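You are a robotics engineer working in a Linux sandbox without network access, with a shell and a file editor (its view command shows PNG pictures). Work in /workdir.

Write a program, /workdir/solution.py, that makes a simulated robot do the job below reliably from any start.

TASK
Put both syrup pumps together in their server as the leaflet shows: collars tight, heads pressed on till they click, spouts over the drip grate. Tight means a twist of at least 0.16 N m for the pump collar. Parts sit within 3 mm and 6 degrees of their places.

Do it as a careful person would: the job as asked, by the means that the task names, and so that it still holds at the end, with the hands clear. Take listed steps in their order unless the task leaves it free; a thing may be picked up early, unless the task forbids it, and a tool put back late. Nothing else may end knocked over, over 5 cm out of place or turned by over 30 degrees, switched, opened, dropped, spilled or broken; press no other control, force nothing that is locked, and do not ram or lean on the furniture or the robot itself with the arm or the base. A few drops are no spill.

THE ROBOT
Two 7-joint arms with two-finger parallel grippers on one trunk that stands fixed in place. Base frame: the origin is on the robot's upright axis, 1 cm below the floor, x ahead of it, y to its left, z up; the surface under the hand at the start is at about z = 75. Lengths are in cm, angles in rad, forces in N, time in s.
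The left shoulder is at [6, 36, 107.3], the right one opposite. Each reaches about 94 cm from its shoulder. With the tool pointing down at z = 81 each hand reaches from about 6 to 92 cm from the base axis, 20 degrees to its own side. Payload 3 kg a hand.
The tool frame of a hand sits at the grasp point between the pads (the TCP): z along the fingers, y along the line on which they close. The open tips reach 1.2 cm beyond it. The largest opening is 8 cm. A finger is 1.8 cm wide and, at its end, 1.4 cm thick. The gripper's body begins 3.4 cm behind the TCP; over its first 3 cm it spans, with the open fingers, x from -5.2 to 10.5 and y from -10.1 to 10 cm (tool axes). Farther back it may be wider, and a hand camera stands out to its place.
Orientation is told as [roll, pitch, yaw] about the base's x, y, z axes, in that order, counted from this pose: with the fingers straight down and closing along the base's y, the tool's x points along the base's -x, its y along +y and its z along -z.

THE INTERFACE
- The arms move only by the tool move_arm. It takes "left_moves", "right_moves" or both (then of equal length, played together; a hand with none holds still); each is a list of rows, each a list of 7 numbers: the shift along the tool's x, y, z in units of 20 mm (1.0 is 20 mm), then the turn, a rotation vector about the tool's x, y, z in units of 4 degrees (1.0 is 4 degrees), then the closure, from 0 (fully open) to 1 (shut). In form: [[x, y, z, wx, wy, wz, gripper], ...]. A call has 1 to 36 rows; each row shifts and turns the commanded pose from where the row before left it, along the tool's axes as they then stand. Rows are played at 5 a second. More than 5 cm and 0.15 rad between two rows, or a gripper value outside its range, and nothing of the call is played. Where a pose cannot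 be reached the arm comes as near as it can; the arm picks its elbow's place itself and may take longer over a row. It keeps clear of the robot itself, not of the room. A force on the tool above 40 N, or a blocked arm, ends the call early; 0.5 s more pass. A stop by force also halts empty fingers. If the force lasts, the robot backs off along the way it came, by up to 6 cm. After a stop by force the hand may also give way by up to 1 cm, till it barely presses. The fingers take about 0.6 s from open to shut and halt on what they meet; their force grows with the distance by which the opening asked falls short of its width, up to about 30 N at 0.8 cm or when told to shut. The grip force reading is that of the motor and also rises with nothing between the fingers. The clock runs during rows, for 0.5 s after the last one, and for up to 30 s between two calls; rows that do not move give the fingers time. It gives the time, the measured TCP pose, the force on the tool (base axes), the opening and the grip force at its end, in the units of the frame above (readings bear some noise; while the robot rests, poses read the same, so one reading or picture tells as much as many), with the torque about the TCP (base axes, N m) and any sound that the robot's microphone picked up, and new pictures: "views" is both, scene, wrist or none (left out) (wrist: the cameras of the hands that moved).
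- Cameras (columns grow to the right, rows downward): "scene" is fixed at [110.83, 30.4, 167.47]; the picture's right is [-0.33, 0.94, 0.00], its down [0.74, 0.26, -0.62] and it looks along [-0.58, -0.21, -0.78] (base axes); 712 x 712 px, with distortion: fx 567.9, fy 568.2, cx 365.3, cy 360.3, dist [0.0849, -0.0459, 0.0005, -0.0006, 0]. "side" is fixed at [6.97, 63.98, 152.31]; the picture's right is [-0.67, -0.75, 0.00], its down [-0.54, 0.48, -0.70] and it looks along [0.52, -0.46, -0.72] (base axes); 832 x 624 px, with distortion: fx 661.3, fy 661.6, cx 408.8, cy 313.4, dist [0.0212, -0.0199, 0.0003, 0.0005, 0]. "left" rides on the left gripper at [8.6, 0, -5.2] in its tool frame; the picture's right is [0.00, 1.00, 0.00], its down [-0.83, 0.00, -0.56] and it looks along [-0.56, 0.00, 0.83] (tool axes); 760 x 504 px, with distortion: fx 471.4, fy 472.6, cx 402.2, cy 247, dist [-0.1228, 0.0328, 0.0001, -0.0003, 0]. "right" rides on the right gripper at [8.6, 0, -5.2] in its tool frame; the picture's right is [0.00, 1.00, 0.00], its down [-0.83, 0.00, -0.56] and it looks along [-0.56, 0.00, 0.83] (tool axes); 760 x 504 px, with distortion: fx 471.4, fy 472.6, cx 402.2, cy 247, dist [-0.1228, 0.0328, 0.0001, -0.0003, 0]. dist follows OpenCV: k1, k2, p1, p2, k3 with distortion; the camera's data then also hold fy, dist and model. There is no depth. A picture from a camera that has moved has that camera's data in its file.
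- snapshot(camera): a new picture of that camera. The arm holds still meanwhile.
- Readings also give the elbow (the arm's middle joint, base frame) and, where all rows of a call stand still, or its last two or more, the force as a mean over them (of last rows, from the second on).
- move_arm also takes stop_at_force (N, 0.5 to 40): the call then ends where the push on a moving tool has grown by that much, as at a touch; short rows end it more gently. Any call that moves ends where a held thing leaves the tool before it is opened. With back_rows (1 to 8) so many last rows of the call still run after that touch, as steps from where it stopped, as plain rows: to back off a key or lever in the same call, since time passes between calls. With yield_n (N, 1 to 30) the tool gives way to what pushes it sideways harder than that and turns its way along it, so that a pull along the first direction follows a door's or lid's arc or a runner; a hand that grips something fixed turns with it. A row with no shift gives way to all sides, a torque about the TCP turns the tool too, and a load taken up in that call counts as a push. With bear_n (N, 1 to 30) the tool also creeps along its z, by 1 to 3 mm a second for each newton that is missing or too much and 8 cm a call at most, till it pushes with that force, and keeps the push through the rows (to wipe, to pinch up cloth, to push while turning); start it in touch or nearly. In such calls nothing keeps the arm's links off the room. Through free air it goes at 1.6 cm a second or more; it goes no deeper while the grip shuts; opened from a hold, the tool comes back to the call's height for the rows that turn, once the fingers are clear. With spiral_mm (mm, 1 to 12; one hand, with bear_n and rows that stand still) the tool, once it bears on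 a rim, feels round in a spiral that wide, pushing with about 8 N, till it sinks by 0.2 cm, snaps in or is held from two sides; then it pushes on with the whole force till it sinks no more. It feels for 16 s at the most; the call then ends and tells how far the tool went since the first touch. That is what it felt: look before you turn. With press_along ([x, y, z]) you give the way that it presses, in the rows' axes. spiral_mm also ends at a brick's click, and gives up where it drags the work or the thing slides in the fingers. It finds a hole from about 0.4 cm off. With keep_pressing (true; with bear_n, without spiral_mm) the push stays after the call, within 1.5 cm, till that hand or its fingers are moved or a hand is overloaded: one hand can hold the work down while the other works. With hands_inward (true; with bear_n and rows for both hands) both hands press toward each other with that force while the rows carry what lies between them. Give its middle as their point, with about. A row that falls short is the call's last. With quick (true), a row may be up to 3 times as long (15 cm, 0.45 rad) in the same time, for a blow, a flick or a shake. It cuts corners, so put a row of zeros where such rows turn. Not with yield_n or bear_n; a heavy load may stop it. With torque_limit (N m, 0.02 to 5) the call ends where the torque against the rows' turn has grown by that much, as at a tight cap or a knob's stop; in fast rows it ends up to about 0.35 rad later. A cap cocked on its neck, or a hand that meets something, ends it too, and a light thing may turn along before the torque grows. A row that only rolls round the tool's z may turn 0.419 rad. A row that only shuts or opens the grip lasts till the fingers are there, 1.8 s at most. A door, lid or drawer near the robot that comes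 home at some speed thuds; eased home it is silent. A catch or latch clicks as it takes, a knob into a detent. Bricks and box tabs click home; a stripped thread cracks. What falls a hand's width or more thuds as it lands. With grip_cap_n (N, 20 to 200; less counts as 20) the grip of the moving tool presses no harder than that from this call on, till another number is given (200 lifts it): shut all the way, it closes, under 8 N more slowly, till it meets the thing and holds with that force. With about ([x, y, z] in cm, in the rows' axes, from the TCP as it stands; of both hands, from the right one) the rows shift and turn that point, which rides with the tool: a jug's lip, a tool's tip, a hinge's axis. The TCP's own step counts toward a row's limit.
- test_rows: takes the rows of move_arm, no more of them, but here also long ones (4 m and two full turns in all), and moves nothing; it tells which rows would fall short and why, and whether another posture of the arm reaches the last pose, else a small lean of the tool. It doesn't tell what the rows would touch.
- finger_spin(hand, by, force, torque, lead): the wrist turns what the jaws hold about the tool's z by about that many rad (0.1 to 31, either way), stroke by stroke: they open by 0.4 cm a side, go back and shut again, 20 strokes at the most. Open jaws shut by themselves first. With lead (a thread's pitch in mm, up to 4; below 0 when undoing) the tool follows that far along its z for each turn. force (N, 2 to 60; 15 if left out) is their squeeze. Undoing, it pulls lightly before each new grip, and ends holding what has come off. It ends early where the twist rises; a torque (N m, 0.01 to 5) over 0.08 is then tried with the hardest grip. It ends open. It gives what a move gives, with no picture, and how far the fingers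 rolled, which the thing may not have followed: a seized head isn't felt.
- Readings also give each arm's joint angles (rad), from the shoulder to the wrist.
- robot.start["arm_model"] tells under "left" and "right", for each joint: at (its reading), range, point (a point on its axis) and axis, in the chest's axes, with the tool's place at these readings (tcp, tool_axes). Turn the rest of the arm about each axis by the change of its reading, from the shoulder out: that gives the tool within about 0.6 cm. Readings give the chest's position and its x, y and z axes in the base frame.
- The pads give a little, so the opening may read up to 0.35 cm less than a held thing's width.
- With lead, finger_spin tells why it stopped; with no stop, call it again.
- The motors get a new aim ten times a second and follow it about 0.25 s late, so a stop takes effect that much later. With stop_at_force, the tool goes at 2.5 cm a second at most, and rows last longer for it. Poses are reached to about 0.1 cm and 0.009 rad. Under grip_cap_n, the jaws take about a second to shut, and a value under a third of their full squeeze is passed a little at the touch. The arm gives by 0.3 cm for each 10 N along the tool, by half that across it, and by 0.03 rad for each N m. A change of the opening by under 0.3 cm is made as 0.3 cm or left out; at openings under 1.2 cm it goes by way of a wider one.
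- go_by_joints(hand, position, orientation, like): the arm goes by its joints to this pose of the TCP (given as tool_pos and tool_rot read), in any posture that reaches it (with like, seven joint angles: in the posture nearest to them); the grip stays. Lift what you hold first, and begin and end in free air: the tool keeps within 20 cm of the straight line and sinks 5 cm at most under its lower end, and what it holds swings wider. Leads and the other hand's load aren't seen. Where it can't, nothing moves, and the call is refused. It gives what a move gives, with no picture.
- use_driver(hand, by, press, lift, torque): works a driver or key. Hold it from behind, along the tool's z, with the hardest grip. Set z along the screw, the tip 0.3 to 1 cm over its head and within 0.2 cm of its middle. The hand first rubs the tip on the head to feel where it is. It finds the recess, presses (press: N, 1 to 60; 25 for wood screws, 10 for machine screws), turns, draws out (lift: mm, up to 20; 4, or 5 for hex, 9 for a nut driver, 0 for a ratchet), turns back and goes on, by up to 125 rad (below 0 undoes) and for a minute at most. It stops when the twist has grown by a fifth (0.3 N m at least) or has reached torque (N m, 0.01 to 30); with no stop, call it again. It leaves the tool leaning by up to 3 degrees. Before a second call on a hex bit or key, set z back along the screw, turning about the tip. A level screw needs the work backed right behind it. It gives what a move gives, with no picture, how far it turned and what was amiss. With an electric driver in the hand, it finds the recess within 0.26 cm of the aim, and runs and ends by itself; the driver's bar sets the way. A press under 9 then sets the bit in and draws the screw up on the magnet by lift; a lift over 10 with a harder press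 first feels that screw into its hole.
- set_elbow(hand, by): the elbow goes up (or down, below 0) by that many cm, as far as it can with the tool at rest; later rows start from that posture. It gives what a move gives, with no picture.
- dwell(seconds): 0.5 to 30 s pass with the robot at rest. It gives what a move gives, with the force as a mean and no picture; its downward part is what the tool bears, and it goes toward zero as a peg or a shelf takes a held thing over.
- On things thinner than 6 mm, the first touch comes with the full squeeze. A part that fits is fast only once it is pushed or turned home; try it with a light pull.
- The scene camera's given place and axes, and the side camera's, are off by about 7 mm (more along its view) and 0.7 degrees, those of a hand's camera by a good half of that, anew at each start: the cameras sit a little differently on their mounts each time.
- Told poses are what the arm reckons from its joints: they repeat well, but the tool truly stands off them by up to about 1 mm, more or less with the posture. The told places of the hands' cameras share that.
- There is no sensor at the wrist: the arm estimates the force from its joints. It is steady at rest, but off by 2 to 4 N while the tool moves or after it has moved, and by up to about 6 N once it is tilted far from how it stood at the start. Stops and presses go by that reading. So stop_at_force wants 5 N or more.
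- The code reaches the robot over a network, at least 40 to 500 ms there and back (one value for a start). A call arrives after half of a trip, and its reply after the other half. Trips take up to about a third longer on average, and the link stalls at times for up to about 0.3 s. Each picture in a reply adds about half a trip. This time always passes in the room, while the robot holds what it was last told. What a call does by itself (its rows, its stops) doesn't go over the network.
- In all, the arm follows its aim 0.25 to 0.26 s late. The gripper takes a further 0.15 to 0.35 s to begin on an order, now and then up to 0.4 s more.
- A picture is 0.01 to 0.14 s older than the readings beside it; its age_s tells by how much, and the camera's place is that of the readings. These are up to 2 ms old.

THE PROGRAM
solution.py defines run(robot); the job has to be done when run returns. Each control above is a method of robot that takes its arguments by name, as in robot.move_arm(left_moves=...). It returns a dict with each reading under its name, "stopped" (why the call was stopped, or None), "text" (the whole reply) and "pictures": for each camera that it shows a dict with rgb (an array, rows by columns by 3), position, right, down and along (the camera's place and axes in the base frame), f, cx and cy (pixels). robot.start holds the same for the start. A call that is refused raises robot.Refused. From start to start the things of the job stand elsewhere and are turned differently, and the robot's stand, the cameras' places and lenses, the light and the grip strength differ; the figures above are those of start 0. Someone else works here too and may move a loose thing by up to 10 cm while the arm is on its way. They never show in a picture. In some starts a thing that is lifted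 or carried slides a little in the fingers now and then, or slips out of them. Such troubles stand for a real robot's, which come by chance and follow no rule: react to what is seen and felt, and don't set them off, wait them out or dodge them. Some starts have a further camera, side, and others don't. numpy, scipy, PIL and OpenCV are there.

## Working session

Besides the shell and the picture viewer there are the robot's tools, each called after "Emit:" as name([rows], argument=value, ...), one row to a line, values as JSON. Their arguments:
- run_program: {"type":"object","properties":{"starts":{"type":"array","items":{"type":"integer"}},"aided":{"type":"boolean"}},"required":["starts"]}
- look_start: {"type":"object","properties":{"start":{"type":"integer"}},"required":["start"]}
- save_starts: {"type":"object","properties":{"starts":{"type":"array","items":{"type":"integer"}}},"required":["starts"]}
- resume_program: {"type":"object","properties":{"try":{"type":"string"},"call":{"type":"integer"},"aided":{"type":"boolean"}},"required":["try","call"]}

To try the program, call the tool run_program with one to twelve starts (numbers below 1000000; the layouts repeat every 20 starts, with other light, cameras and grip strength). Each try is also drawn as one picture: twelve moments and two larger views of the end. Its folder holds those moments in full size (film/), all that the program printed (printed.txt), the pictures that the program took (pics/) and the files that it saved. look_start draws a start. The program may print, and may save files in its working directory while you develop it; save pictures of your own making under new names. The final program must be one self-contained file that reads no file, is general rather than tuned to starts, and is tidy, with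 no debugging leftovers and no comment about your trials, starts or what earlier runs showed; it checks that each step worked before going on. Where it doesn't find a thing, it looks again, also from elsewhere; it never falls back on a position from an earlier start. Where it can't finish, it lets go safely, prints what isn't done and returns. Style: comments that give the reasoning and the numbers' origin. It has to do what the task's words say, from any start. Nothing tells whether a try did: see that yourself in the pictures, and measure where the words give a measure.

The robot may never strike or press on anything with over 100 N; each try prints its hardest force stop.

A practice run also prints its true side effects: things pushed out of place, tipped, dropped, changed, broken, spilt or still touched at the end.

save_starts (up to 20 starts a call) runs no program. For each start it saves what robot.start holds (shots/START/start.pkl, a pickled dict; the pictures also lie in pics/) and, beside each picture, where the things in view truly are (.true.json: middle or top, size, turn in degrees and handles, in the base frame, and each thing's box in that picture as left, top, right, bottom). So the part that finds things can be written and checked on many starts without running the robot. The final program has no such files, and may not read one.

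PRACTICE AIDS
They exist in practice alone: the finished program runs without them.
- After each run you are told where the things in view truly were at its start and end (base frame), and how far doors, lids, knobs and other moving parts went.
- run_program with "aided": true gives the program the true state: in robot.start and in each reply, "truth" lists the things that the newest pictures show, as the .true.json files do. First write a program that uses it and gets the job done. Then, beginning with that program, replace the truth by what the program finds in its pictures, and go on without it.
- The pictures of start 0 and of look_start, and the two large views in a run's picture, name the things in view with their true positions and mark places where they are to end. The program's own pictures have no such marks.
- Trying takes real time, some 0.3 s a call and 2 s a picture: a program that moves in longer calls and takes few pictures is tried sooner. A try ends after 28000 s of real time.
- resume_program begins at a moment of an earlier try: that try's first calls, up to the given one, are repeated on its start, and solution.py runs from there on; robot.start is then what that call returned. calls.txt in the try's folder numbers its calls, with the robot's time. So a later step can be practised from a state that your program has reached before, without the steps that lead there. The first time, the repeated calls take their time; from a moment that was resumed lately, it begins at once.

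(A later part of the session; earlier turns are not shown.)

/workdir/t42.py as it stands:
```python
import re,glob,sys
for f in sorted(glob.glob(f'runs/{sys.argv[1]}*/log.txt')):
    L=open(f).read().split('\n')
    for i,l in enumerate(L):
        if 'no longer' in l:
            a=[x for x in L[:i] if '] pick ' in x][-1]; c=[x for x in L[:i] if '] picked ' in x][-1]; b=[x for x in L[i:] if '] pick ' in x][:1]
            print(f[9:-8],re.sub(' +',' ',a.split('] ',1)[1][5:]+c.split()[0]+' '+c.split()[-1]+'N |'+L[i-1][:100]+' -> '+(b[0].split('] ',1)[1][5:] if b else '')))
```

Emit:
run_program(starts=[113,114,116,117,101,111], aided=true)

```text
start 113: the program ran to its end; ended at 1149 s after 641 calls; force stops 0; side effects: none; picture: runs/048_start113/film.png
truly, at the start (base frame, cm): syrup server middle [46.6, 10.2, 78.8], turned -90.0 degrees; drip grate middle [27.4, 8.8, 74.1], turned -88.0 degrees; pump barrel middle [67.3, 25.5, 79.0], turned 28.0 degrees; valve ball middle [61.6, -14.5, 74.0], turned -57.0 degrees; pump spring middle [34.6, -9.0, 75.4], turned -53.0 degrees; pump plunger middle [61.9, -22.2, 77.6], turned 76.0 degrees; pump barrel middle [50.2, 38.5, 79.0], turned -56.0 degrees; valve ball middle [28.4, -23.9, 74.0], turned 155.0 degrees; pump spring middle [62.1, 0.2, 75.4], turned -123.0 degrees; pump plunger middle [28.2, -9.1, 77.6], turned 112.0 degrees; pump collar middle [54.4, 49.9, 74.3], turned -95.0 degrees; pump head middle [27.4, 31.9, 74.5], turned 6.0 degrees; pump collar middle [38.9, 32.9, 74.3], turned 63.0 degrees; pump head middle [28.9, 44.3, 74.5], turned 112.0 degrees; drying board middle [46.5, -20.4, 74.2], turned -88.0 degrees; syrup pump leaflet middle [78.9, -15.6, 86.4], turned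 -90.0 degrees
truly, at the end (base frame, cm): syrup server middle [43.4, 10.1, 78.8], turned -91.0 degrees; drip grate middle [37.4, 10.2, 75.0], turned -91.0 degrees; pump barrel middle [47.2, 15.7, 80.8], turned -1.0 degrees; valve ball middle [47.2, 15.7, 77.0], turned 21.0 degrees; pump spring middle [47.1, 15.7, 80.6], turned -54.0 degrees; pump plunger middle [47.2, 15.7, 87.3], turned 78.0 degrees; pump barrel middle [47.1, 4.5, 80.8], turned -91.0 degrees; valve ball middle [47.1, 4.5, 77.0], turned 151.0 degrees; pump spring middle [47.2, 4.5, 80.6], turned 156.0 degrees; pump plunger middle [16.0, -6.0, 5.6], turned -30.0 degrees; pump collar middle [54.4, 49.9, 74.3], turned -95.0 degrees; pump head middle [27.4, 31.9, 74.5], turned 6.0 degrees; pump collar middle [38.9, 32.9, 74.3], turned 63.0 degrees; pump head middle [28.9, 44.3, 74.5], turned 112.0 degrees; breakfast box right front ear middle [33.8, -69.3, 73.3], turned to -0.0 degrees (shut 90.0, open 0.0); breakfast box right side middle [34.2, -81.1, 73.3], turned to 0.0 degrees (shut 90.0, open 0.0)
truly, parts that move: breakfast box right side turns from 90 (shut) to 0 (open) degrees: 0 at the start, 0 to 0 on the way, 0 at the end; breakfast box right front ear turns from 90 (shut) to 0 (open) degrees: -0 at the start, -0 to -0 on the way, -0 at the end; breakfast box inner wall turns from 90 (shut) to 0 (open) degrees: 0 at the start, 0 to 0 on the way, 0 at the end; breakfast box front wall turns from 90 (shut) to 0 (open) degrees: -0 at the start, -0 to -0 on the way, -0 at the end; breakfast box left front ear turns from 90 (shut) to 0 (open) degrees: -0 at the start, -0 to -0 on the way, -0 at the end
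[243 p51] spring: the spring is no longer between the fingers
[264 p55] spring: the server was pushed, so that the spring can be taken
[288 p60] spring: the spring is no longer between the fingers
[317 p66] spring: the server is not seen where it was
[322 p67] spring: the spring is no longer between the fingers
[365 p76] spring: the collar is not seen where it was
[377 p79] spring: the spring is no longer between the fingers
[475 p94] plunger: the plunger is no longer between the fingers
[637 p143] Stopped: the plunger is nowhere to be seen. Not done: plunger, collar, collar, head, head.

start 114: the program ran to its end; ended at 1325 s after 695 calls; force stops 0; side effects: none; picture: runs/048_start114/film.png
truly, at the start (base frame, cm): syrup server middle [54.6, 6.3, 80.0], turned -84.0 degrees; drip grate middle [38.2, 5.9, 75.3], turned -85.0 degrees; pump barrel middle [74.7, 33.7, 80.2], turned 161.0 degrees; valve ball middle [42.9, -13.1, 75.2], turned -13.0 degrees; pump spring middle [73.6, -7.3, 76.6], turned -4.0 degrees; pump plunger middle [70.7, -29.4, 78.8], turned -109.0 degrees; pump barrel middle [58.7, 45.3, 80.2], turned 26.0 degrees; valve ball middle [59.2, -32.4, 75.2], turned 13.0 degrees; pump spring middle [41.4, -8.5, 76.6], turned 147.0 degrees; pump plunger middle [69.7, 4.9, 78.8], turned -169.0 degrees; pump collar middle [42.4, 51.8, 75.5], turned -177.0 degrees; pump head middle [38.6, 27.9, 75.7], turned -43.0 degrees; pump collar middle [56.3, 34.9, 75.5], turned -84.0 degrees; pump head middle [41.5, 40.1, 75.7], turned 92.0 degrees; drying board middle [59.0, -19.4, 75.4], turned -85.0 degrees; syrup pump leaflet middle [88.2, -9.7, 87.6], turned -81.0 degrees
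truly, at the end (base frame, cm): syrup server middle [54.6, 6.3, 80.0], turned -84.0 degrees; drip grate middle [48.7, 5.7, 76.2], turned -84.0 degrees; pump barrel middle [58.9, 1.1, 82.0], turned 95.0 degrees; valve ball middle [57.6, 12.3, 78.2], turned -9.0 degrees; pump spring middle [57.6, 12.3, 81.8], turned 1.0 degrees; pump plunger middle [57.6, 12.3, 88.5], turned -73.0 degrees; pump barrel middle [57.7, 12.3, 82.0], turned 5.0 degrees; valve ball middle [58.8, 1.2, 78.2], turned 19.0 degrees; pump spring middle [58.9, 1.1, 81.8], turned 152.0 degrees; pump plunger middle [58.9, 1.1, 88.5], turned -163.0 degrees; pump collar middle [58.9, 1.1, 87.1], turned -172.0 degrees; pump head middle [53.5, 11.8, 93.0], turned -84.0 degrees; pump collar middle [57.7, 12.3, 87.1], turned -79.0 degrees; pump head middle [54.7, 0.6, 93.0], turned -83.0 degrees
truly, parts that move: breakfast box right front ear turns from 90 (shut) to 0 (open) degrees: -0 at the start, -0 to -0 on the way, -0 at the end; breakfast box wall top turns from 90 (shut) to 0 (open) degrees: -0 at the start, -0 to -0 on the way, -0 at the end
[117 p27] barrel: the barrel is not seen where it was
[253 p54] spring: the plunger is not seen where it was
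[691 p109] Both pumps are put together.

start 116: the program ran to its end; ended at 1295 s after 681 calls; force stops 0; side effects: none; picture: runs/048_start116/film.png
truly, at the start (base frame, cm): syrup server middle [53.3, -0.7, 79.1], turned -91.0 degrees; drip grate middle [33.6, -12.2, 74.4], turned 92.0 degrees; pump barrel middle [75.9, 8.7, 79.3], turned 10.0 degrees; valve ball middle [59.3, -25.9, 75.1], turned 9.0 degrees; pump spring middle [67.6, 0.0, 75.7], turned 22.0 degrees; pump plunger middle [53.1, -16.2, 77.9], turned 171.0 degrees; pump barrel middle [81.4, 23.3, 79.3], turned -174.0 degrees; valve ball middle [40.8, -30.6, 74.3], turned 37.0 degrees; pump spring middle [47.1, -45.0, 75.7], turned -54.0 degrees; pump plunger middle [44.8, -15.8, 77.9], turned -20.0 degrees; pump collar middle [51.7, 19.1, 74.6], turned 144.0 degrees; pump head middle [41.4, 23.7, 74.9], turned 49.0 degrees; pump collar middle [39.3, 40.4, 74.6], turned 144.0 degrees; pump head middle [60.1, 33.0, 74.9], turned 100.0 degrees; syrup pump leaflet middle [81.8, -23.4, 86.8], turned -88.0 degrees; drying board middle [54.3, -29.6, 74.5], turned -98.0 degrees
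truly, at the end (base frame, cm): syrup server middle [53.3, -0.6, 79.1], turned -91.0 degrees; drip grate middle [47.4, -0.6, 75.3], turned 89.0 degrees; pump barrel middle [56.9, -6.3, 81.1], turned -2.0 degrees; valve ball middle [56.9, -6.2, 77.3], turned 13.0 degrees; pump plunger middle [56.8, -6.3, 87.6], turned -103.0 degrees; pump barrel middle [57.1, 4.9, 81.1], turned 178.0 degrees; valve ball middle [57.1, 4.9, 77.3], turned 56.0 degrees; pump spring middle [57.0, 5.0, 80.9], turned -56.0 degrees; pump plunger middle [57.1, 4.9, 87.6], turned -21.0 degrees; pump collar middle [57.1, 4.9, 86.2], turned 143.0 degrees; pump head middle [52.9, 5.0, 92.1], turned -91.0 degrees; pump collar middle [56.9, -6.3, 86.2], turned 143.0 degrees; pump head middle [52.7, -6.2, 92.1], turned -91.0 degrees; breakfast box right front ear middle [33.1, -76.4, 73.6], turned to -0.0 degrees (shut 90.0, open 0.0); applesauce cup middle [38.6, -59.2, 75.2], turned -95.0 degrees; breakfast box right side middle [32.1, -88.1, 73.6], turned to 0.0 degrees (shut 90.0, open 0.0)
truly, parts that move: breakfast box right front ear turns from 90 (shut) to 0 (open) degrees: -0 at the start, -0 to -0 on the way, -0 at the end; breakfast box right side turns from 90 (shut) to 0 (open) degrees: 0 at the start, 0 to 0 on the way, 0 at the end; breakfast box inner wall turns from 90 (shut) to 0 (open) degrees: 0 at the start, 0 to 0 on the way, 0 at the end
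[313 p62] plunger: the collar is not seen where it was
[627 p94] head: the head is not seen where it was
[677 p105] Both pumps are put together.

start 117: the program ran to its end; ended at 1942 s after 923 calls; force stops 0; side effects: none; picture: runs/048_start117/film.png
truly, at the start (base frame, cm): syrup server middle [56.1, 0.2, 79.9], turned -99.0 degrees; drip grate middle [33.7, -7.0, 75.2], turned 81.0 degrees; pump barrel middle [66.7, 20.2, 80.1], turned -138.0 degrees; valve ball middle [28.2, -29.6, 75.1], turned -26.0 degrees; pump spring middle [55.0, -16.6, 76.6], turned 84.0 degrees; pump plunger middle [42.5, -12.3, 75.3], turned -10.0 degrees; pump barrel middle [64.9, 35.1, 80.1], turned -123.0 degrees; valve ball middle [40.1, -9.9, 75.1], turned 69.0 degrees; pump spring middle [29.0, -25.8, 76.6], turned 1.0 degrees; pump plunger middle [63.3, -26.8, 78.7], turned 58.0 degrees; pump collar middle [43.3, 20.4, 75.4], turned 83.0 degrees; pump head middle [38.9, 33.9, 75.7], turned -179.0 degrees; pump collar middle [51.3, 25.7, 75.4], turned -165.0 degrees; pump head middle [54.5, 37.6, 75.7], turned 170.0 degrees; syrup pump leaflet middle [81.4, -23.0, 87.6], turned -91.0 degrees; drying board middle [47.0, -29.3, 75.3], turned -101.0 degrees
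truly, at the end (base frame, cm): syrup server middle [56.1, 0.2, 79.9], turned -99.0 degrees; drip grate middle [50.2, 1.2, 76.1], turned 81.0 degrees; pump barrel middle [60.7, 5.1, 81.9], turned 170.0 degrees; valve ball middle [58.8, -5.9, 78.1], turned -13.0 degrees; pump spring middle [60.7, 5.2, 81.8], turned 89.0 degrees; pump plunger middle [58.8, -5.9, 88.4], turned 129.0 degrees; pump barrel middle [58.9, -5.9, 81.9], turned -100.0 degrees; valve ball middle [60.6, 5.1, 78.1], turned 84.0 degrees; pump spring middle [58.8, -5.9, 81.7], turned 11.0 degrees; pump plunger middle [60.7, 5.1, 88.4], turned 61.0 degrees; pump collar middle [60.7, 5.1, 87.1], turned 87.0 degrees; pump head middle [56.6, 5.8, 92.9], turned -98.0 degrees; pump collar middle [58.9, -5.9, 87.1], turned 131.0 degrees; pump head middle [54.7, -5.3, 92.9], turned -99.0 degrees; breakfast box right front ear middle [30.9, -76.8, 74.5], turned to -0.0 degrees (shut 90.0, open 0.0); applesauce cup middle [36.4, -59.6, 76.0], turned -95.0 degrees
truly, parts that move: breakfast box right side turns from 90 (shut) to 0 (open) degrees: 0 at the start, 0 to 0 on the way, 0 at the end; breakfast box right front ear turns from 90 (shut) to 0 (open) degrees: -0 at the start, -0 to -0 on the way, -0 at the end; breakfast box wall top turns from 90 (shut) to 0 (open) degrees: -0 at the start, -0 to -0 on the way, -0 at the end; breakfast box inner wall turns from 90 (shut) to 0 (open) degrees: 0 at the start, 0 to 0 on the way, 0 at the end
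[148 p33] barrel: the barrel is no longer between the fingers
[166 p38] barrel: the barrel is not seen where it was
[380 p75] plunger: the plunger was put down to be taken anew
[434 p82] collar: the collar is no longer between the fingers
[571 p97] collar: the collar was put down to be taken anew
[726 p114] head: the head is no longer between the fingers
[760 p120] head: the head was put down to be taken anew
[796 p126] head: the head was put down to be taken anew
[818 p131] head: the head is no longer between the fingers
[847 p137] head: the head was put down to be taken anew
[863 p139] head: the head is no longer between the fingers
[919 p150] Both pumps are put together.

start 101: the program ran to its end; ended at 1386 s after 698 calls; force stops 0; side effects: none; picture: runs/048_start101/film.png
truly, at the start (base frame, cm): syrup server middle [53.6, 6.7, 78.8], turned 93.0 degrees; drip grate middle [35.1, 8.1, 74.1], turned 70.0 degrees; pump barrel middle [34.1, 46.4, 79.0], turned 24.0 degrees; valve ball middle [31.4, -5.4, 74.0], turned 52.0 degrees; pump spring middle [62.5, -17.8, 75.4], turned -129.0 degrees; pump plunger middle [53.1, -33.5, 77.6], turned 148.0 degrees; pump barrel middle [48.2, 49.2, 79.0], turned -179.0 degrees; valve ball middle [35.2, -11.2, 74.0], turned 72.0 degrees; pump spring middle [61.7, -13.0, 75.4], turned -155.0 degrees; pump plunger middle [55.8, -27.7, 77.6], turned -22.0 degrees; pump collar middle [50.8, 28.1, 74.3], turned -139.0 degrees; pump head middle [28.2, 28.1, 74.5], turned 3.0 degrees; pump collar middle [38.9, 34.1, 74.3], turned -116.0 degrees; pump head middle [67.7, 47.5, 74.5], turned -26.0 degrees; drying board middle [48.2, -15.8, 74.2], turned -91.0 degrees; syrup pump leaflet middle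 [79.2, -14.6, 86.4], turned -84.0 degrees
truly, at the end (base frame, cm): syrup server middle [53.6, 6.7, 78.8], turned 93.0 degrees; drip grate middle [59.5, 7.1, 75.0], turned 93.0 degrees; pump barrel middle [49.6, 12.1, 80.8], turned 2.0 degrees; valve ball middle [49.5, 12.1, 77.0], turned 68.0 degrees; pump spring middle [50.1, 0.8, 80.6], turned -127.0 degrees; pump plunger middle [49.6, 12.1, 87.3], turned 152.0 degrees; pump barrel middle [50.2, 0.9, 80.8], turned -178.0 degrees; valve ball middle [50.1, 0.9, 77.0], turned 81.0 degrees; pump spring middle [49.5, 12.2, 80.6], turned -62.0 degrees; pump plunger middle [50.2, 0.9, 87.3], turned -22.0 degrees; pump collar middle [50.2, 0.9, 85.9], turned -166.0 degrees; pump head middle [53.7, 12.4, 91.8], turned 94.0 degrees; pump collar middle [49.6, 12.1, 85.9], turned -114.0 degrees; pump head middle [54.4, 1.1, 91.7], turned 93.0 degrees; breakfast box right side middle [33.2, -75.9, 73.3], turned to 0.0 degrees (shut 90.0, open 0.0); breakfast box right front ear middle [33.4, -64.2, 73.3], turned to -0.0 degrees (shut 90.0, open 0.0)
truly, parts that move: breakfast box right side turns from 90 (shut) to 0 (open) degrees: 0 at the start, 0 to 0 on the way, 0 at the end; breakfast box right front ear turns from 90 (shut) to 0 (open) degrees: -0 at the start, -0 to -0 on the way, -0 at the end; breakfast box left front ear turns from 90 (shut) to 0 (open) degrees: -0 at the start, -0 to -0 on the way, -0 at the end; breakfast box inner wall turns from 90 (shut) to 0 (open) degrees: 0 at the start, 0 to 0 on the way, 0 at the end
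[64 p17] grate: the grate is no longer between the fingers
[505 p83] collar: the collar is not seen where it was
[694 p109] Both pumps are put together.

start 111: the program ran to its end; ended at 1155 s after 580 calls; force stops 0; side effects: none; picture: runs/048_start111/film.png
truly, at the start (base frame, cm): syrup server middle [80.5, 25.4, 79.2], turned -65.0 degrees; drip grate middle [52.4, 12.4, 74.5], turned -98.0 degrees; pump barrel middle [55.2, 56.5, 79.4], turned 11.0 degrees; valve ball middle [56.7, -12.0, 74.4], turned -101.0 degrees; pump spring middle [61.6, -23.6, 74.7], turned 180.0 degrees; pump plunger middle [52.5, -22.9, 78.0], turned 126.0 degrees; pump barrel middle [69.4, 50.7, 79.4], turned -174.0 degrees; valve ball middle [46.4, -18.3, 74.4], turned 108.0 degrees; pump spring middle [71.4, -7.2, 76.6], turned -13.0 degrees; pump plunger middle [52.9, -3.4, 78.0], turned 66.0 degrees; pump collar middle [69.2, 6.6, 74.7], turned 9.0 degrees; pump head middle [53.7, 30.7, 75.0], turned 83.0 degrees; pump collar middle [89.2, 46.2, 74.7], turned -93.0 degrees; pump head middle [59.0, 39.1, 75.0], turned 59.0 degrees; drying board middle [70.5, -12.9, 74.6], turned -89.0 degrees
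truly, at the end (base frame, cm): syrup server middle [80.4, 25.4, 79.2], turned -64.0 degrees; drip grate middle [75.2, 22.8, 75.4], turned -64.0 degrees; pump barrel middle [86.2, 21.9, 81.2], turned 116.0 degrees; pump spring middle [86.1, 21.9, 81.0], turned 95.0 degrees; pump plunger middle [86.2, 21.9, 87.7], turned 172.0 degrees; pump barrel middle [81.4, 32.0, 81.2], turned -156.0 degrees; pump spring middle [81.4, 32.1, 81.0], turned -18.0 degrees; pump plunger middle [81.4, 32.1, 87.7], turned 61.0 degrees; pump collar middle [81.4, 32.0, 86.3], turned 4.0 degrees; pump head middle [53.7, 30.7, 75.0], turned 83.0 degrees; pump collar middle [94.2, 37.7, 74.7], turned 145.0 degrees; pump head middle [59.0, 39.1, 75.0], turned 59.0 degrees
truly, parts that move: breakfast box inner wall turns from 90 (shut) to 0 (open) degrees: 0 at the start, 0 to 0 on the way, 0 at the end
[265 p53] spring: the spring did not go in
[351 p66] plunger: the plunger is no longer between the fingers
[565 p85] collar: the collar is no longer between the fingers
[577 p88] collar: no hand can get at the collar
[577 p88] collar: no hand can get at the collar
[577 p88] collar: no hand can get at the collar
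[577 p88] collar: no hand can get at the collar
[577 p88] collar: no hand can get at the collar
[577 p88] collar: no hand can get at the collar
[577 p88] collar: no hand can get at the collar
[577 p88] collar: no hand can get at the collar
[577 p88] collar: no hand can get at the collar
[577 p88] collar: no hand can get at the collar
[577 p88] collar: no hand can get at the collar
[577 p88] collar: no hand can get at the collar
[577 p88] collar: no hand can get at the collar
[577 p88] Stopped: the collar could not be fitted. Not done: collar, head, head.
```

```bash
cd /workdir && ls && wc -l src/*.py && python3 t42.py 048 2>&1 | cut -c1-220 | head -40
```

```text
build.py
cal0.pkl
camlib.py
data
dev
dl.py
e.py
e1.py
e10.py
e11.py
e12.py
e2.py
e3.py
e4.py
e5.py
e6.py
e7.py
e8.py
e9.py
ed.py
hard.txt
lg.sh
lib.py
mont.py
o1.txt
o2.txt
ok.py
par.sh
pics
runs
shots
solution.py
src
src_bak1
src_bak2
src_bak3
src_bak4
src_bak5
src_bak6
start0
t1.py
t10.py
t11.py
t12.py
t13.py
t14.py
t15.py
t16.py
t17.py
t18.py
t2.py
t20.py
t21.py
t22.py
t23.py
t24.py
t25.py
t26.py
t27.py
t28.py
t29.py
t3.py
t30.py
t31.py
t32.py
t33.py
t34.py
t35.py
t36.py
t37.py
t38.py
t39.py
t4.py
t40.py
t41.py
t42.py
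t43.py
t44.py
t45.py
t46.py
t47.py
t48.py
t49.py
t5.py
t50.py
t51.py
t52.py
t53.py
t54.py
t6.py
t60.py
t61.py
t62.py
t63.py
t64.py
t65.py
t66.py
t67.py
t68.py
t69.py
t7.py
t70.py
t71.py
t8.py
t9.py
truth.py
v
   111 src/a_head.py
   280 src/b_models.py
   493 src/c_vision.py
    50 src/d_space.py
   292 src/e_arm.py
   212 src/f_bench.py
   534 src/g_handling.py
   372 src/h_job.py
  2344 total
start101 grate left [35.14 8.11 72.96] lean 0.2 [63 30.2N |[64 p17] . l z 12.21 off [ -4.27 -13.24 -3.53] F [2.1 1.1 0.6] gap 0.0 EXC -> grate left [35.13 7.87 72.96] lean 0.2 
start111 plunger left [ 52.5 -22.89 73.48] lean 0.2 [350 25.0N |[351 p66] . l z 17.23 off [ 0.35 -18.11 -0.56] F [-1.9 0.8 -0.3] gap 0.0 EXC -> plunger left [ 52.11 -22.89 73.48] lean 0.2 
start111 collar left [89.14 46.31 73.48] lean 0.8 [564 24.9N |[565 p85] . l z 19.9 off [-0. -0.01 -3.99] F [-2.4 4.4 -0.6] gap 0.0 thud EXC -> 
start113 spring right [62.12 0.24 73.09] lean 0.2 [242 37.7N |[243 p51] . r z 16.05 off [11.74 -4.42 -3.79] F [ 0.2 0.2 -1.4] gap 0.0 EXC -> spring right [56.01 -3.32 74.2 ] lean 0.2 lies
start113 spring right [56.01 -3.32 74.2 ] lean 0.2 lies[287 37.7N |[288 p60] . r z 15.58 off [ 8.6 -6.05 -6.16] F [0.7 0.7 0.6] gap 0.0 EXC -> spring right [64.58 4.44 74.2 ] lean 0.2 lies
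start113 spring right [64.58 4.44 74.2 ] lean 0.2 lies[310 38.3N |[322 p67] . r J z 39.59 off [-0.15 0.02 0.05] F [-0.6 0.8 0.2] gap 0.0 thud EXC -> spring left [66.08 4.99 74.2 ] lean 0.8 lies
start113 spring left [66.08 4.99 74.2 ] lean 0.8 lies[356 38.7N |[377 p79] . l z 14.58 off [-0.06 15.07 -1.44] F [-1.2 0.3 -0.8] gap 0.0 thud EXC -> spring left [73.01 47.02 74.2 ] lean 0.8 lies
start113 plunger left [28.23 -9.04 73.09] lean 0.0 [474 37.6N |[475 p94] . l z 17.12 off [-10.87 -2.86 -1.94] F [ 0.2 0.4 -1. ] gap 0.0 thud EXC -> 
start117 barrel left [64.98 35.09 74.14] lean 0.0 [147 22.9N |[148 p33] . l z 14.12 off [-9.39 20.28 -2.6 ] F [ 1.5 0.5 -1.1] gap 0.0 EXC -> barrel left [65.54 35.1 74.14] lean 0.0 
start117 collar right [51.39 25.73 74.14] lean 0.0 [433 23.0N |[434 p82] . r z 13.43 off [-8.64 14.17 -8.02] F [-0.9 -0.9 -0.4] gap 0.31 EXC -> collar right [43.32 20.46 74.14] lean 0.0 
start117 head left [53.83 33.59 74.14] lean 0.2 [725 23.1N |[726 p114] . l z 12.58 off [11.77 15.09 -6.73] F [ 0.8 -0.1 -4.1] gap 0.31 EXC -> head left [54.15 34.09 75.84] lean 0.8 lies
start117 head right [39.87 29.74 74.14] lean 0.0 [817 23.3N |[818 p131] . r z 14.76 off [-1.79 15.35 -4.07] F [ 1.3 -0.8 -0.8] gap 0.0 EXC -> head right [36.7 28.61 75.84] lean 0.2 lies
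start117 head right [42.34 15.71 75.84] lean 0.8 lies[859 23.4N |[863 p139] . r z 7.07 off [-0.02 0.08 0. ] F [-0.9 -0.5 0.6] gap 0.0 EXC -> head left [47.68 31.13 74.14] lean 0.2 
```

```bash
cd /workdir && cat src/f_bench.py
```

```text
# ------------------------------------------------------- getting about, looking

def looking(target, distance, yaw, lean, sight=Z):
    """The tool's pose that has the target this far from its camera, along this line of sight."""
    camera = tool_pose((0, 0, 0), yaw, lean) @ CAMERA
    return tool_pose(target - apply(camera, unit(sight) * distance)[0], yaw, lean)


def lean_of(poses):
    return np.arccos(np.clip(-poses[..., 2, 2], -1, 1))


# Camera place, yaw and lean for the left hand; the right hand mirrors them. Together they
# show every spot within reach from at least three sides.
SURVEY = (((58, 60, 116), -1.57, 0), ((56, 38, 122), -1.57, 0.6), ((56, 10, 122), -1.57, 0.6),
          ((30, 8, 118), -1.2, 0.45), ((28, 32, 118), -0.25, 0.15), ((55, 26, 118), 0, 0),
          ((48, 2, 116), 1.3, 0))
YAWS = np.arange(24) * np.pi / 12
# The share of its edges that a thing has to show to count as seen; the bare table gives 0.1.
SEEN = 0.26


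class Bench:
    """The robot at its table: moves one arm at a time and keeps the scene up to date."""

    def __init__(self, robot):
        readings = dict(robot.start)
        self.arms = [Arm(robot, hand, readings) for hand in ("left", "right")]
        self.scene = Scene()
        self.parked = set()
        self.doubted = set()  # things that were not seen where the scene has them
        self.cleared = set()  # and those that were then found just there
        self.slid = np.zeros(3)  # how far the robot has pushed the server in all

    def space(self, *ignored, ceiling=None):
        """The height map of all things but the ignored ones."""
        things = self.scene.without(*ignored, *self.scene.all("floor"))
        return HeightMap(things, self.scene.table, ceiling)

    @property
    def ceiling(self):
        """The height that the hands travel over: that of the tallest part, since any of them
        may have been moved, and a lost one may stand on the server. Until the large things are
        found it is that of the leaflet."""
        if "leaflet" in self.scene.missing() or not self.scene.all("server"):
            return self.scene.table + 27
        tops = [apply(thing.pose, thing.bounds)[:, 2].max()
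                for thing in self.scene.all("server", *PARTS)]
        return max(tops + [self.scene.table + SERVER_TOP + part.bounds[1, 2]
                           for part in self.doubted if part.kind in PARTS])

    def route(self, arm, start, end):
        """Points on a short way over the bare table, away from its edge and from narrow gaps."""
        cells = lattice(np.arange(0.0, 110), np.arange(-85.0, 85))
        heights = (self.space().height(cells, 2.4) - self.scene.table).clip(0)
        # What each cm of the way costs: 1 in the open, from 36 to 74 cm off the shoulder.
        toll = (1 + 10 * (heights > 0) + ndimage.uniform_filter(heights, 21) / 2
                + (13 - self.scene.inside_border(cells)).clip(0)
                + (abs(norm(cells - arm.chain.shoulder[:2]) - 55) - 19).clip(0))
        to_go = np.where(norm(cells - end) < 1, 0, np.inf)
        for _ in range(200):
            for shape, length in ((cv2.MORPH_CROSS, 1), (cv2.MORPH_RECT, 2 ** 0.5)):
                onward = cv2.erode(to_go, cv2.getStructuringElement(shape, (3, 3)))
                to_go = np.minimum(to_go, onward + length * toll)
        points = [np.rint(start)]
        while norm(points[-1] - end) >= 1:
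            steps = norm(cells - points[-1])
            near = (steps > 0) & (steps < 1.5)
            points.append(cells[near][((to_go[near] - to_go[steps == 0]) / steps[near]).argmin()])
        return ndimage.uniform_filter1d([start] * 2 + points + [end] * 3, 5, 0, mode="nearest")

    def low_way(self, arm, goal):
        """The poses that carry the held part to the goal so that a slip would do little harm, or
        None. A ball that falls on an edge rolls up to ten times as far as it fell, while one that
        falls on the table stays put. The hand itself keeps over the ceiling."""
        ends = np.array([arm.pose, goal])
        route = self.route(arm, *apply(ends, arm.load.core)[:, 0, :2])
        first, last = arm.chain.polar(ends)
        count = 2 + int(max(len(route) / 1.5, norm((last - first)[3:]) / 0.11))  # about 9 cm/s
        poses = arm.chain.from_polar(np.linspace(first, last, count))
        poses[:, :2, 3] += (ndimage.zoom(route, (count / len(route), 1), order=1, mode="nearest")
                            - apply(poses, arm.load.core)[:, 0, :2])
        # A part may have tilted in the fingers by 0.25 rad.
        space, margin = self.space(ceiling=self.scene.table), 0.8 + round(arm.load.radius / 4, 1)
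        poses[:, 2, 3] += np.maximum(
            space.lift_needed(arm.body(poses), margin),
            self.space(ceiling=self.ceiling).lift_needed(apply(poses, hand_skin(1.8)), 2.0))
        poses[:, 2, 3] = ndimage.grey_closing(ndimage.maximum_filter1d(poses[:, 2, 3], 3), 9)
        joints, slack = arm.chain.solve(poses)
        if (slack.min() > -0.03 and abs(np.diff(joints, axis=0)).max() < 1
                and space.is_clear(arm.chain.forearm(joints), 1.4)):
            return [*poses, goal]
        return None

    def cross(self, arm, goal):
        """Goes to the goal, and feels its way once it is within 8 mm of anything."""
        space = self.space()
        lift = max(space.lift_needed(arm.body(goal), 0.8), 0)
        try:
            if arm.load and not self.doubted and (way := self.low_way(arm, raised(goal, lift))):
                arm.glide(way)
            else:
                arm.travel(raised(goal, lift), self.space(ceiling=self.ceiling))
        except Stuck:  # it may still get away lower down, over just what stands there
            arm.travel(raised(goal, lift), space)
        if lift:
            arm.descend(goal)

    def park(self, arm):
        if arm not in self.parked:
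            self.cross(arm, tool_pose((22, 72 * arm.side, 112), 0.4 * arm.side))
            self.parked.add(arm)

    def travel(self, arm, goal):
        for other in self.arms:
            if other is not arm:
                self.park(other)
        self.parked.discard(arm)
        self.cross(arm, goal)

    def rate(self, arm, poses, opening, space, hanging=FINGER_TIP):
        """How much room joints, hand and fingers have in each pose, from 0 to 3; -inf where the
        hand, with something `hanging` that far below it, can't come down to it from above."""
        above = poses.copy()
        above[:, 2, 3] = np.maximum(poses[:, 2, 3], self.ceiling + hanging + 5)
        joints, slack = arm.chain.solve(poses)
        for higher in (above, (poses + above) / 2):  # up there no last corrections need room
            slack = np.minimum(slack, arm.chain.solve(higher)[1] + 0.05)
        openings, index = np.unique(opening * np.ones(len(poses)), return_inverse=True)
        jaws = np.array([finger_skin(gap) for gap in openings])
        scores, reached = np.full(len(poses), -np.inf), np.flatnonzero(slack > 0.06)
        for first in range(0, len(reached), 50):  # few at a time, to spare memory
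            some = reached[first:first + 50]
            hand = np.minimum(space.clearance(apply(poses[some], hand_skin(0.9)), 0.6),
                              space.clearance(arm.chain.forearm(joints[some]), 0.6))
            tips = space.clearance(apply(poses[some], jaws[index[some]]), 0.1)
            room = np.minimum([slack[some] / 0.4, hand / 1.4, tips / 0.8], 1).sum(0)
            scores[some] = np.where((hand >= 0.4) & (tips >= 0), room, -np.inf)
        for pose in arm.hindered:
            scores -= 2 * (norm((poses - pose)[:, :2, 3]) + 5 * angle_between(pose, poses) < 0.9)
        return scores

    def look(self, arm):
        """Takes a picture and makes sure that nothing in it has left its place."""
        view = arm.view()
        self.doubt(*set(self.scene.vanished(view)) - self.cleared)
        return view

    def doubt(self, *things):
        if things:
            self.doubted |= {self.scene.server if thing.fitted else thing for thing in things}
            raise Failed(f"the {things[0].kind} is not seen where it was")

    def face(self, arms, thing, distance, used_eyes=()):
        """Gives a camera a free view of the thing from a new side; returns its arm."""
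        target = thing.middle
        # A held part hides the picture's middle, but not its upper left.
        sight = np.array([-0.55, -0.2, 1]) if any(arm.load for arm in arms) else Z
        poses = np.array([looking(target, distance + extra, yaw, lean, sight) for extra in (0, 8)
                          for lean in (0, 0.3, 0.6, -0.3) for yaw in YAWS])
        eyes = (poses @ CAMERA)[:, :3, 3]
        points = apply(thing.pose, Search.template(Thing(thing.kind, UPRIGHT))[0][:20])
        sights = (points - eyes[:, None]).reshape(-1, 3)
        depth = cast(self.scene.without(*self.scene.with_contents(thing)),
                     np.repeat(eyes, len(points), 0), unit(sights))[0]
        merit = (4 * (depth > norm(sights)).reshape(len(eyes), -1).mean(1)
                 - 0.5 * lean_of(poses) - 0.02 * norm(eyes - target))
        for eye in used_eyes:
            merit += 3 * np.minimum(norm(unit(eyes - target) - unit(eye - target)), 0.75)
        space, options = self.space(ceiling=self.ceiling), []
        for arm in arms:
            joints, slack = arm.chain.solve(poses)
            usable = (slack > 0.1) & (space.lift_needed(arm.body(poses), 2.4) <= 0)
            usable &= space.lift_needed(arm.chain.forearm(joints), 2.4) <= 0
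            if arm.load:  # should it slip, it is to land on the table
                usable &= self.scene.inside_border(poses[:, :3, 3]) > 3
            way = abs(joints - arm.reading("joint angles")).max(1)
            scores = merit + 3 * np.minimum(slack, 0.3) - 0.2 * way
            options += [(scores[k], arm, poses[k]) for k in np.flatnonzero(usable)]
        if not options:
            raise Failed(f"no camera can be brought to the {thing.kind}")
        _, arm, pose = max(options, key=lambda option: option[0])
        self.travel(arm, pose)
        return arm

    def look_around(self, arms, thing, distance, count):
        views = []
        for _ in range(count):
            arms = [self.face(arms, thing, distance, [view.eye for view in views])]
            views.append(arms[0].view())
        return views

    def survey(self, offset=0):
        """Pictures of the whole table, from places moved by the offset."""
        views = []
        for arm in self.arms:
            for eye, yaw, lean in SURVEY:
                eye = (eye + offset * np.array([1, -1, -0.5])) * (1, arm.side, 1)
                self.travel(arm, looking(eye, 0, (yaw + offset / 20) * arm.side, lean))
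                views.append(arm.view())
        return views

    def find_everything(self):
        """Looks for what is missing from other places; if that fails too, it begins afresh."""
        for offset, read in zip((0, 4, -4, 2), (self.scene.calibrate, self.scene.find_missing) * 2):
            read(self.survey(offset))
            missing = [kind for kind in self.scene.missing() if kind in ("server", *PARTS)]
            if not missing:
                return
        raise Lost(f"nowhere to be seen: {', '.join(missing)}")
```

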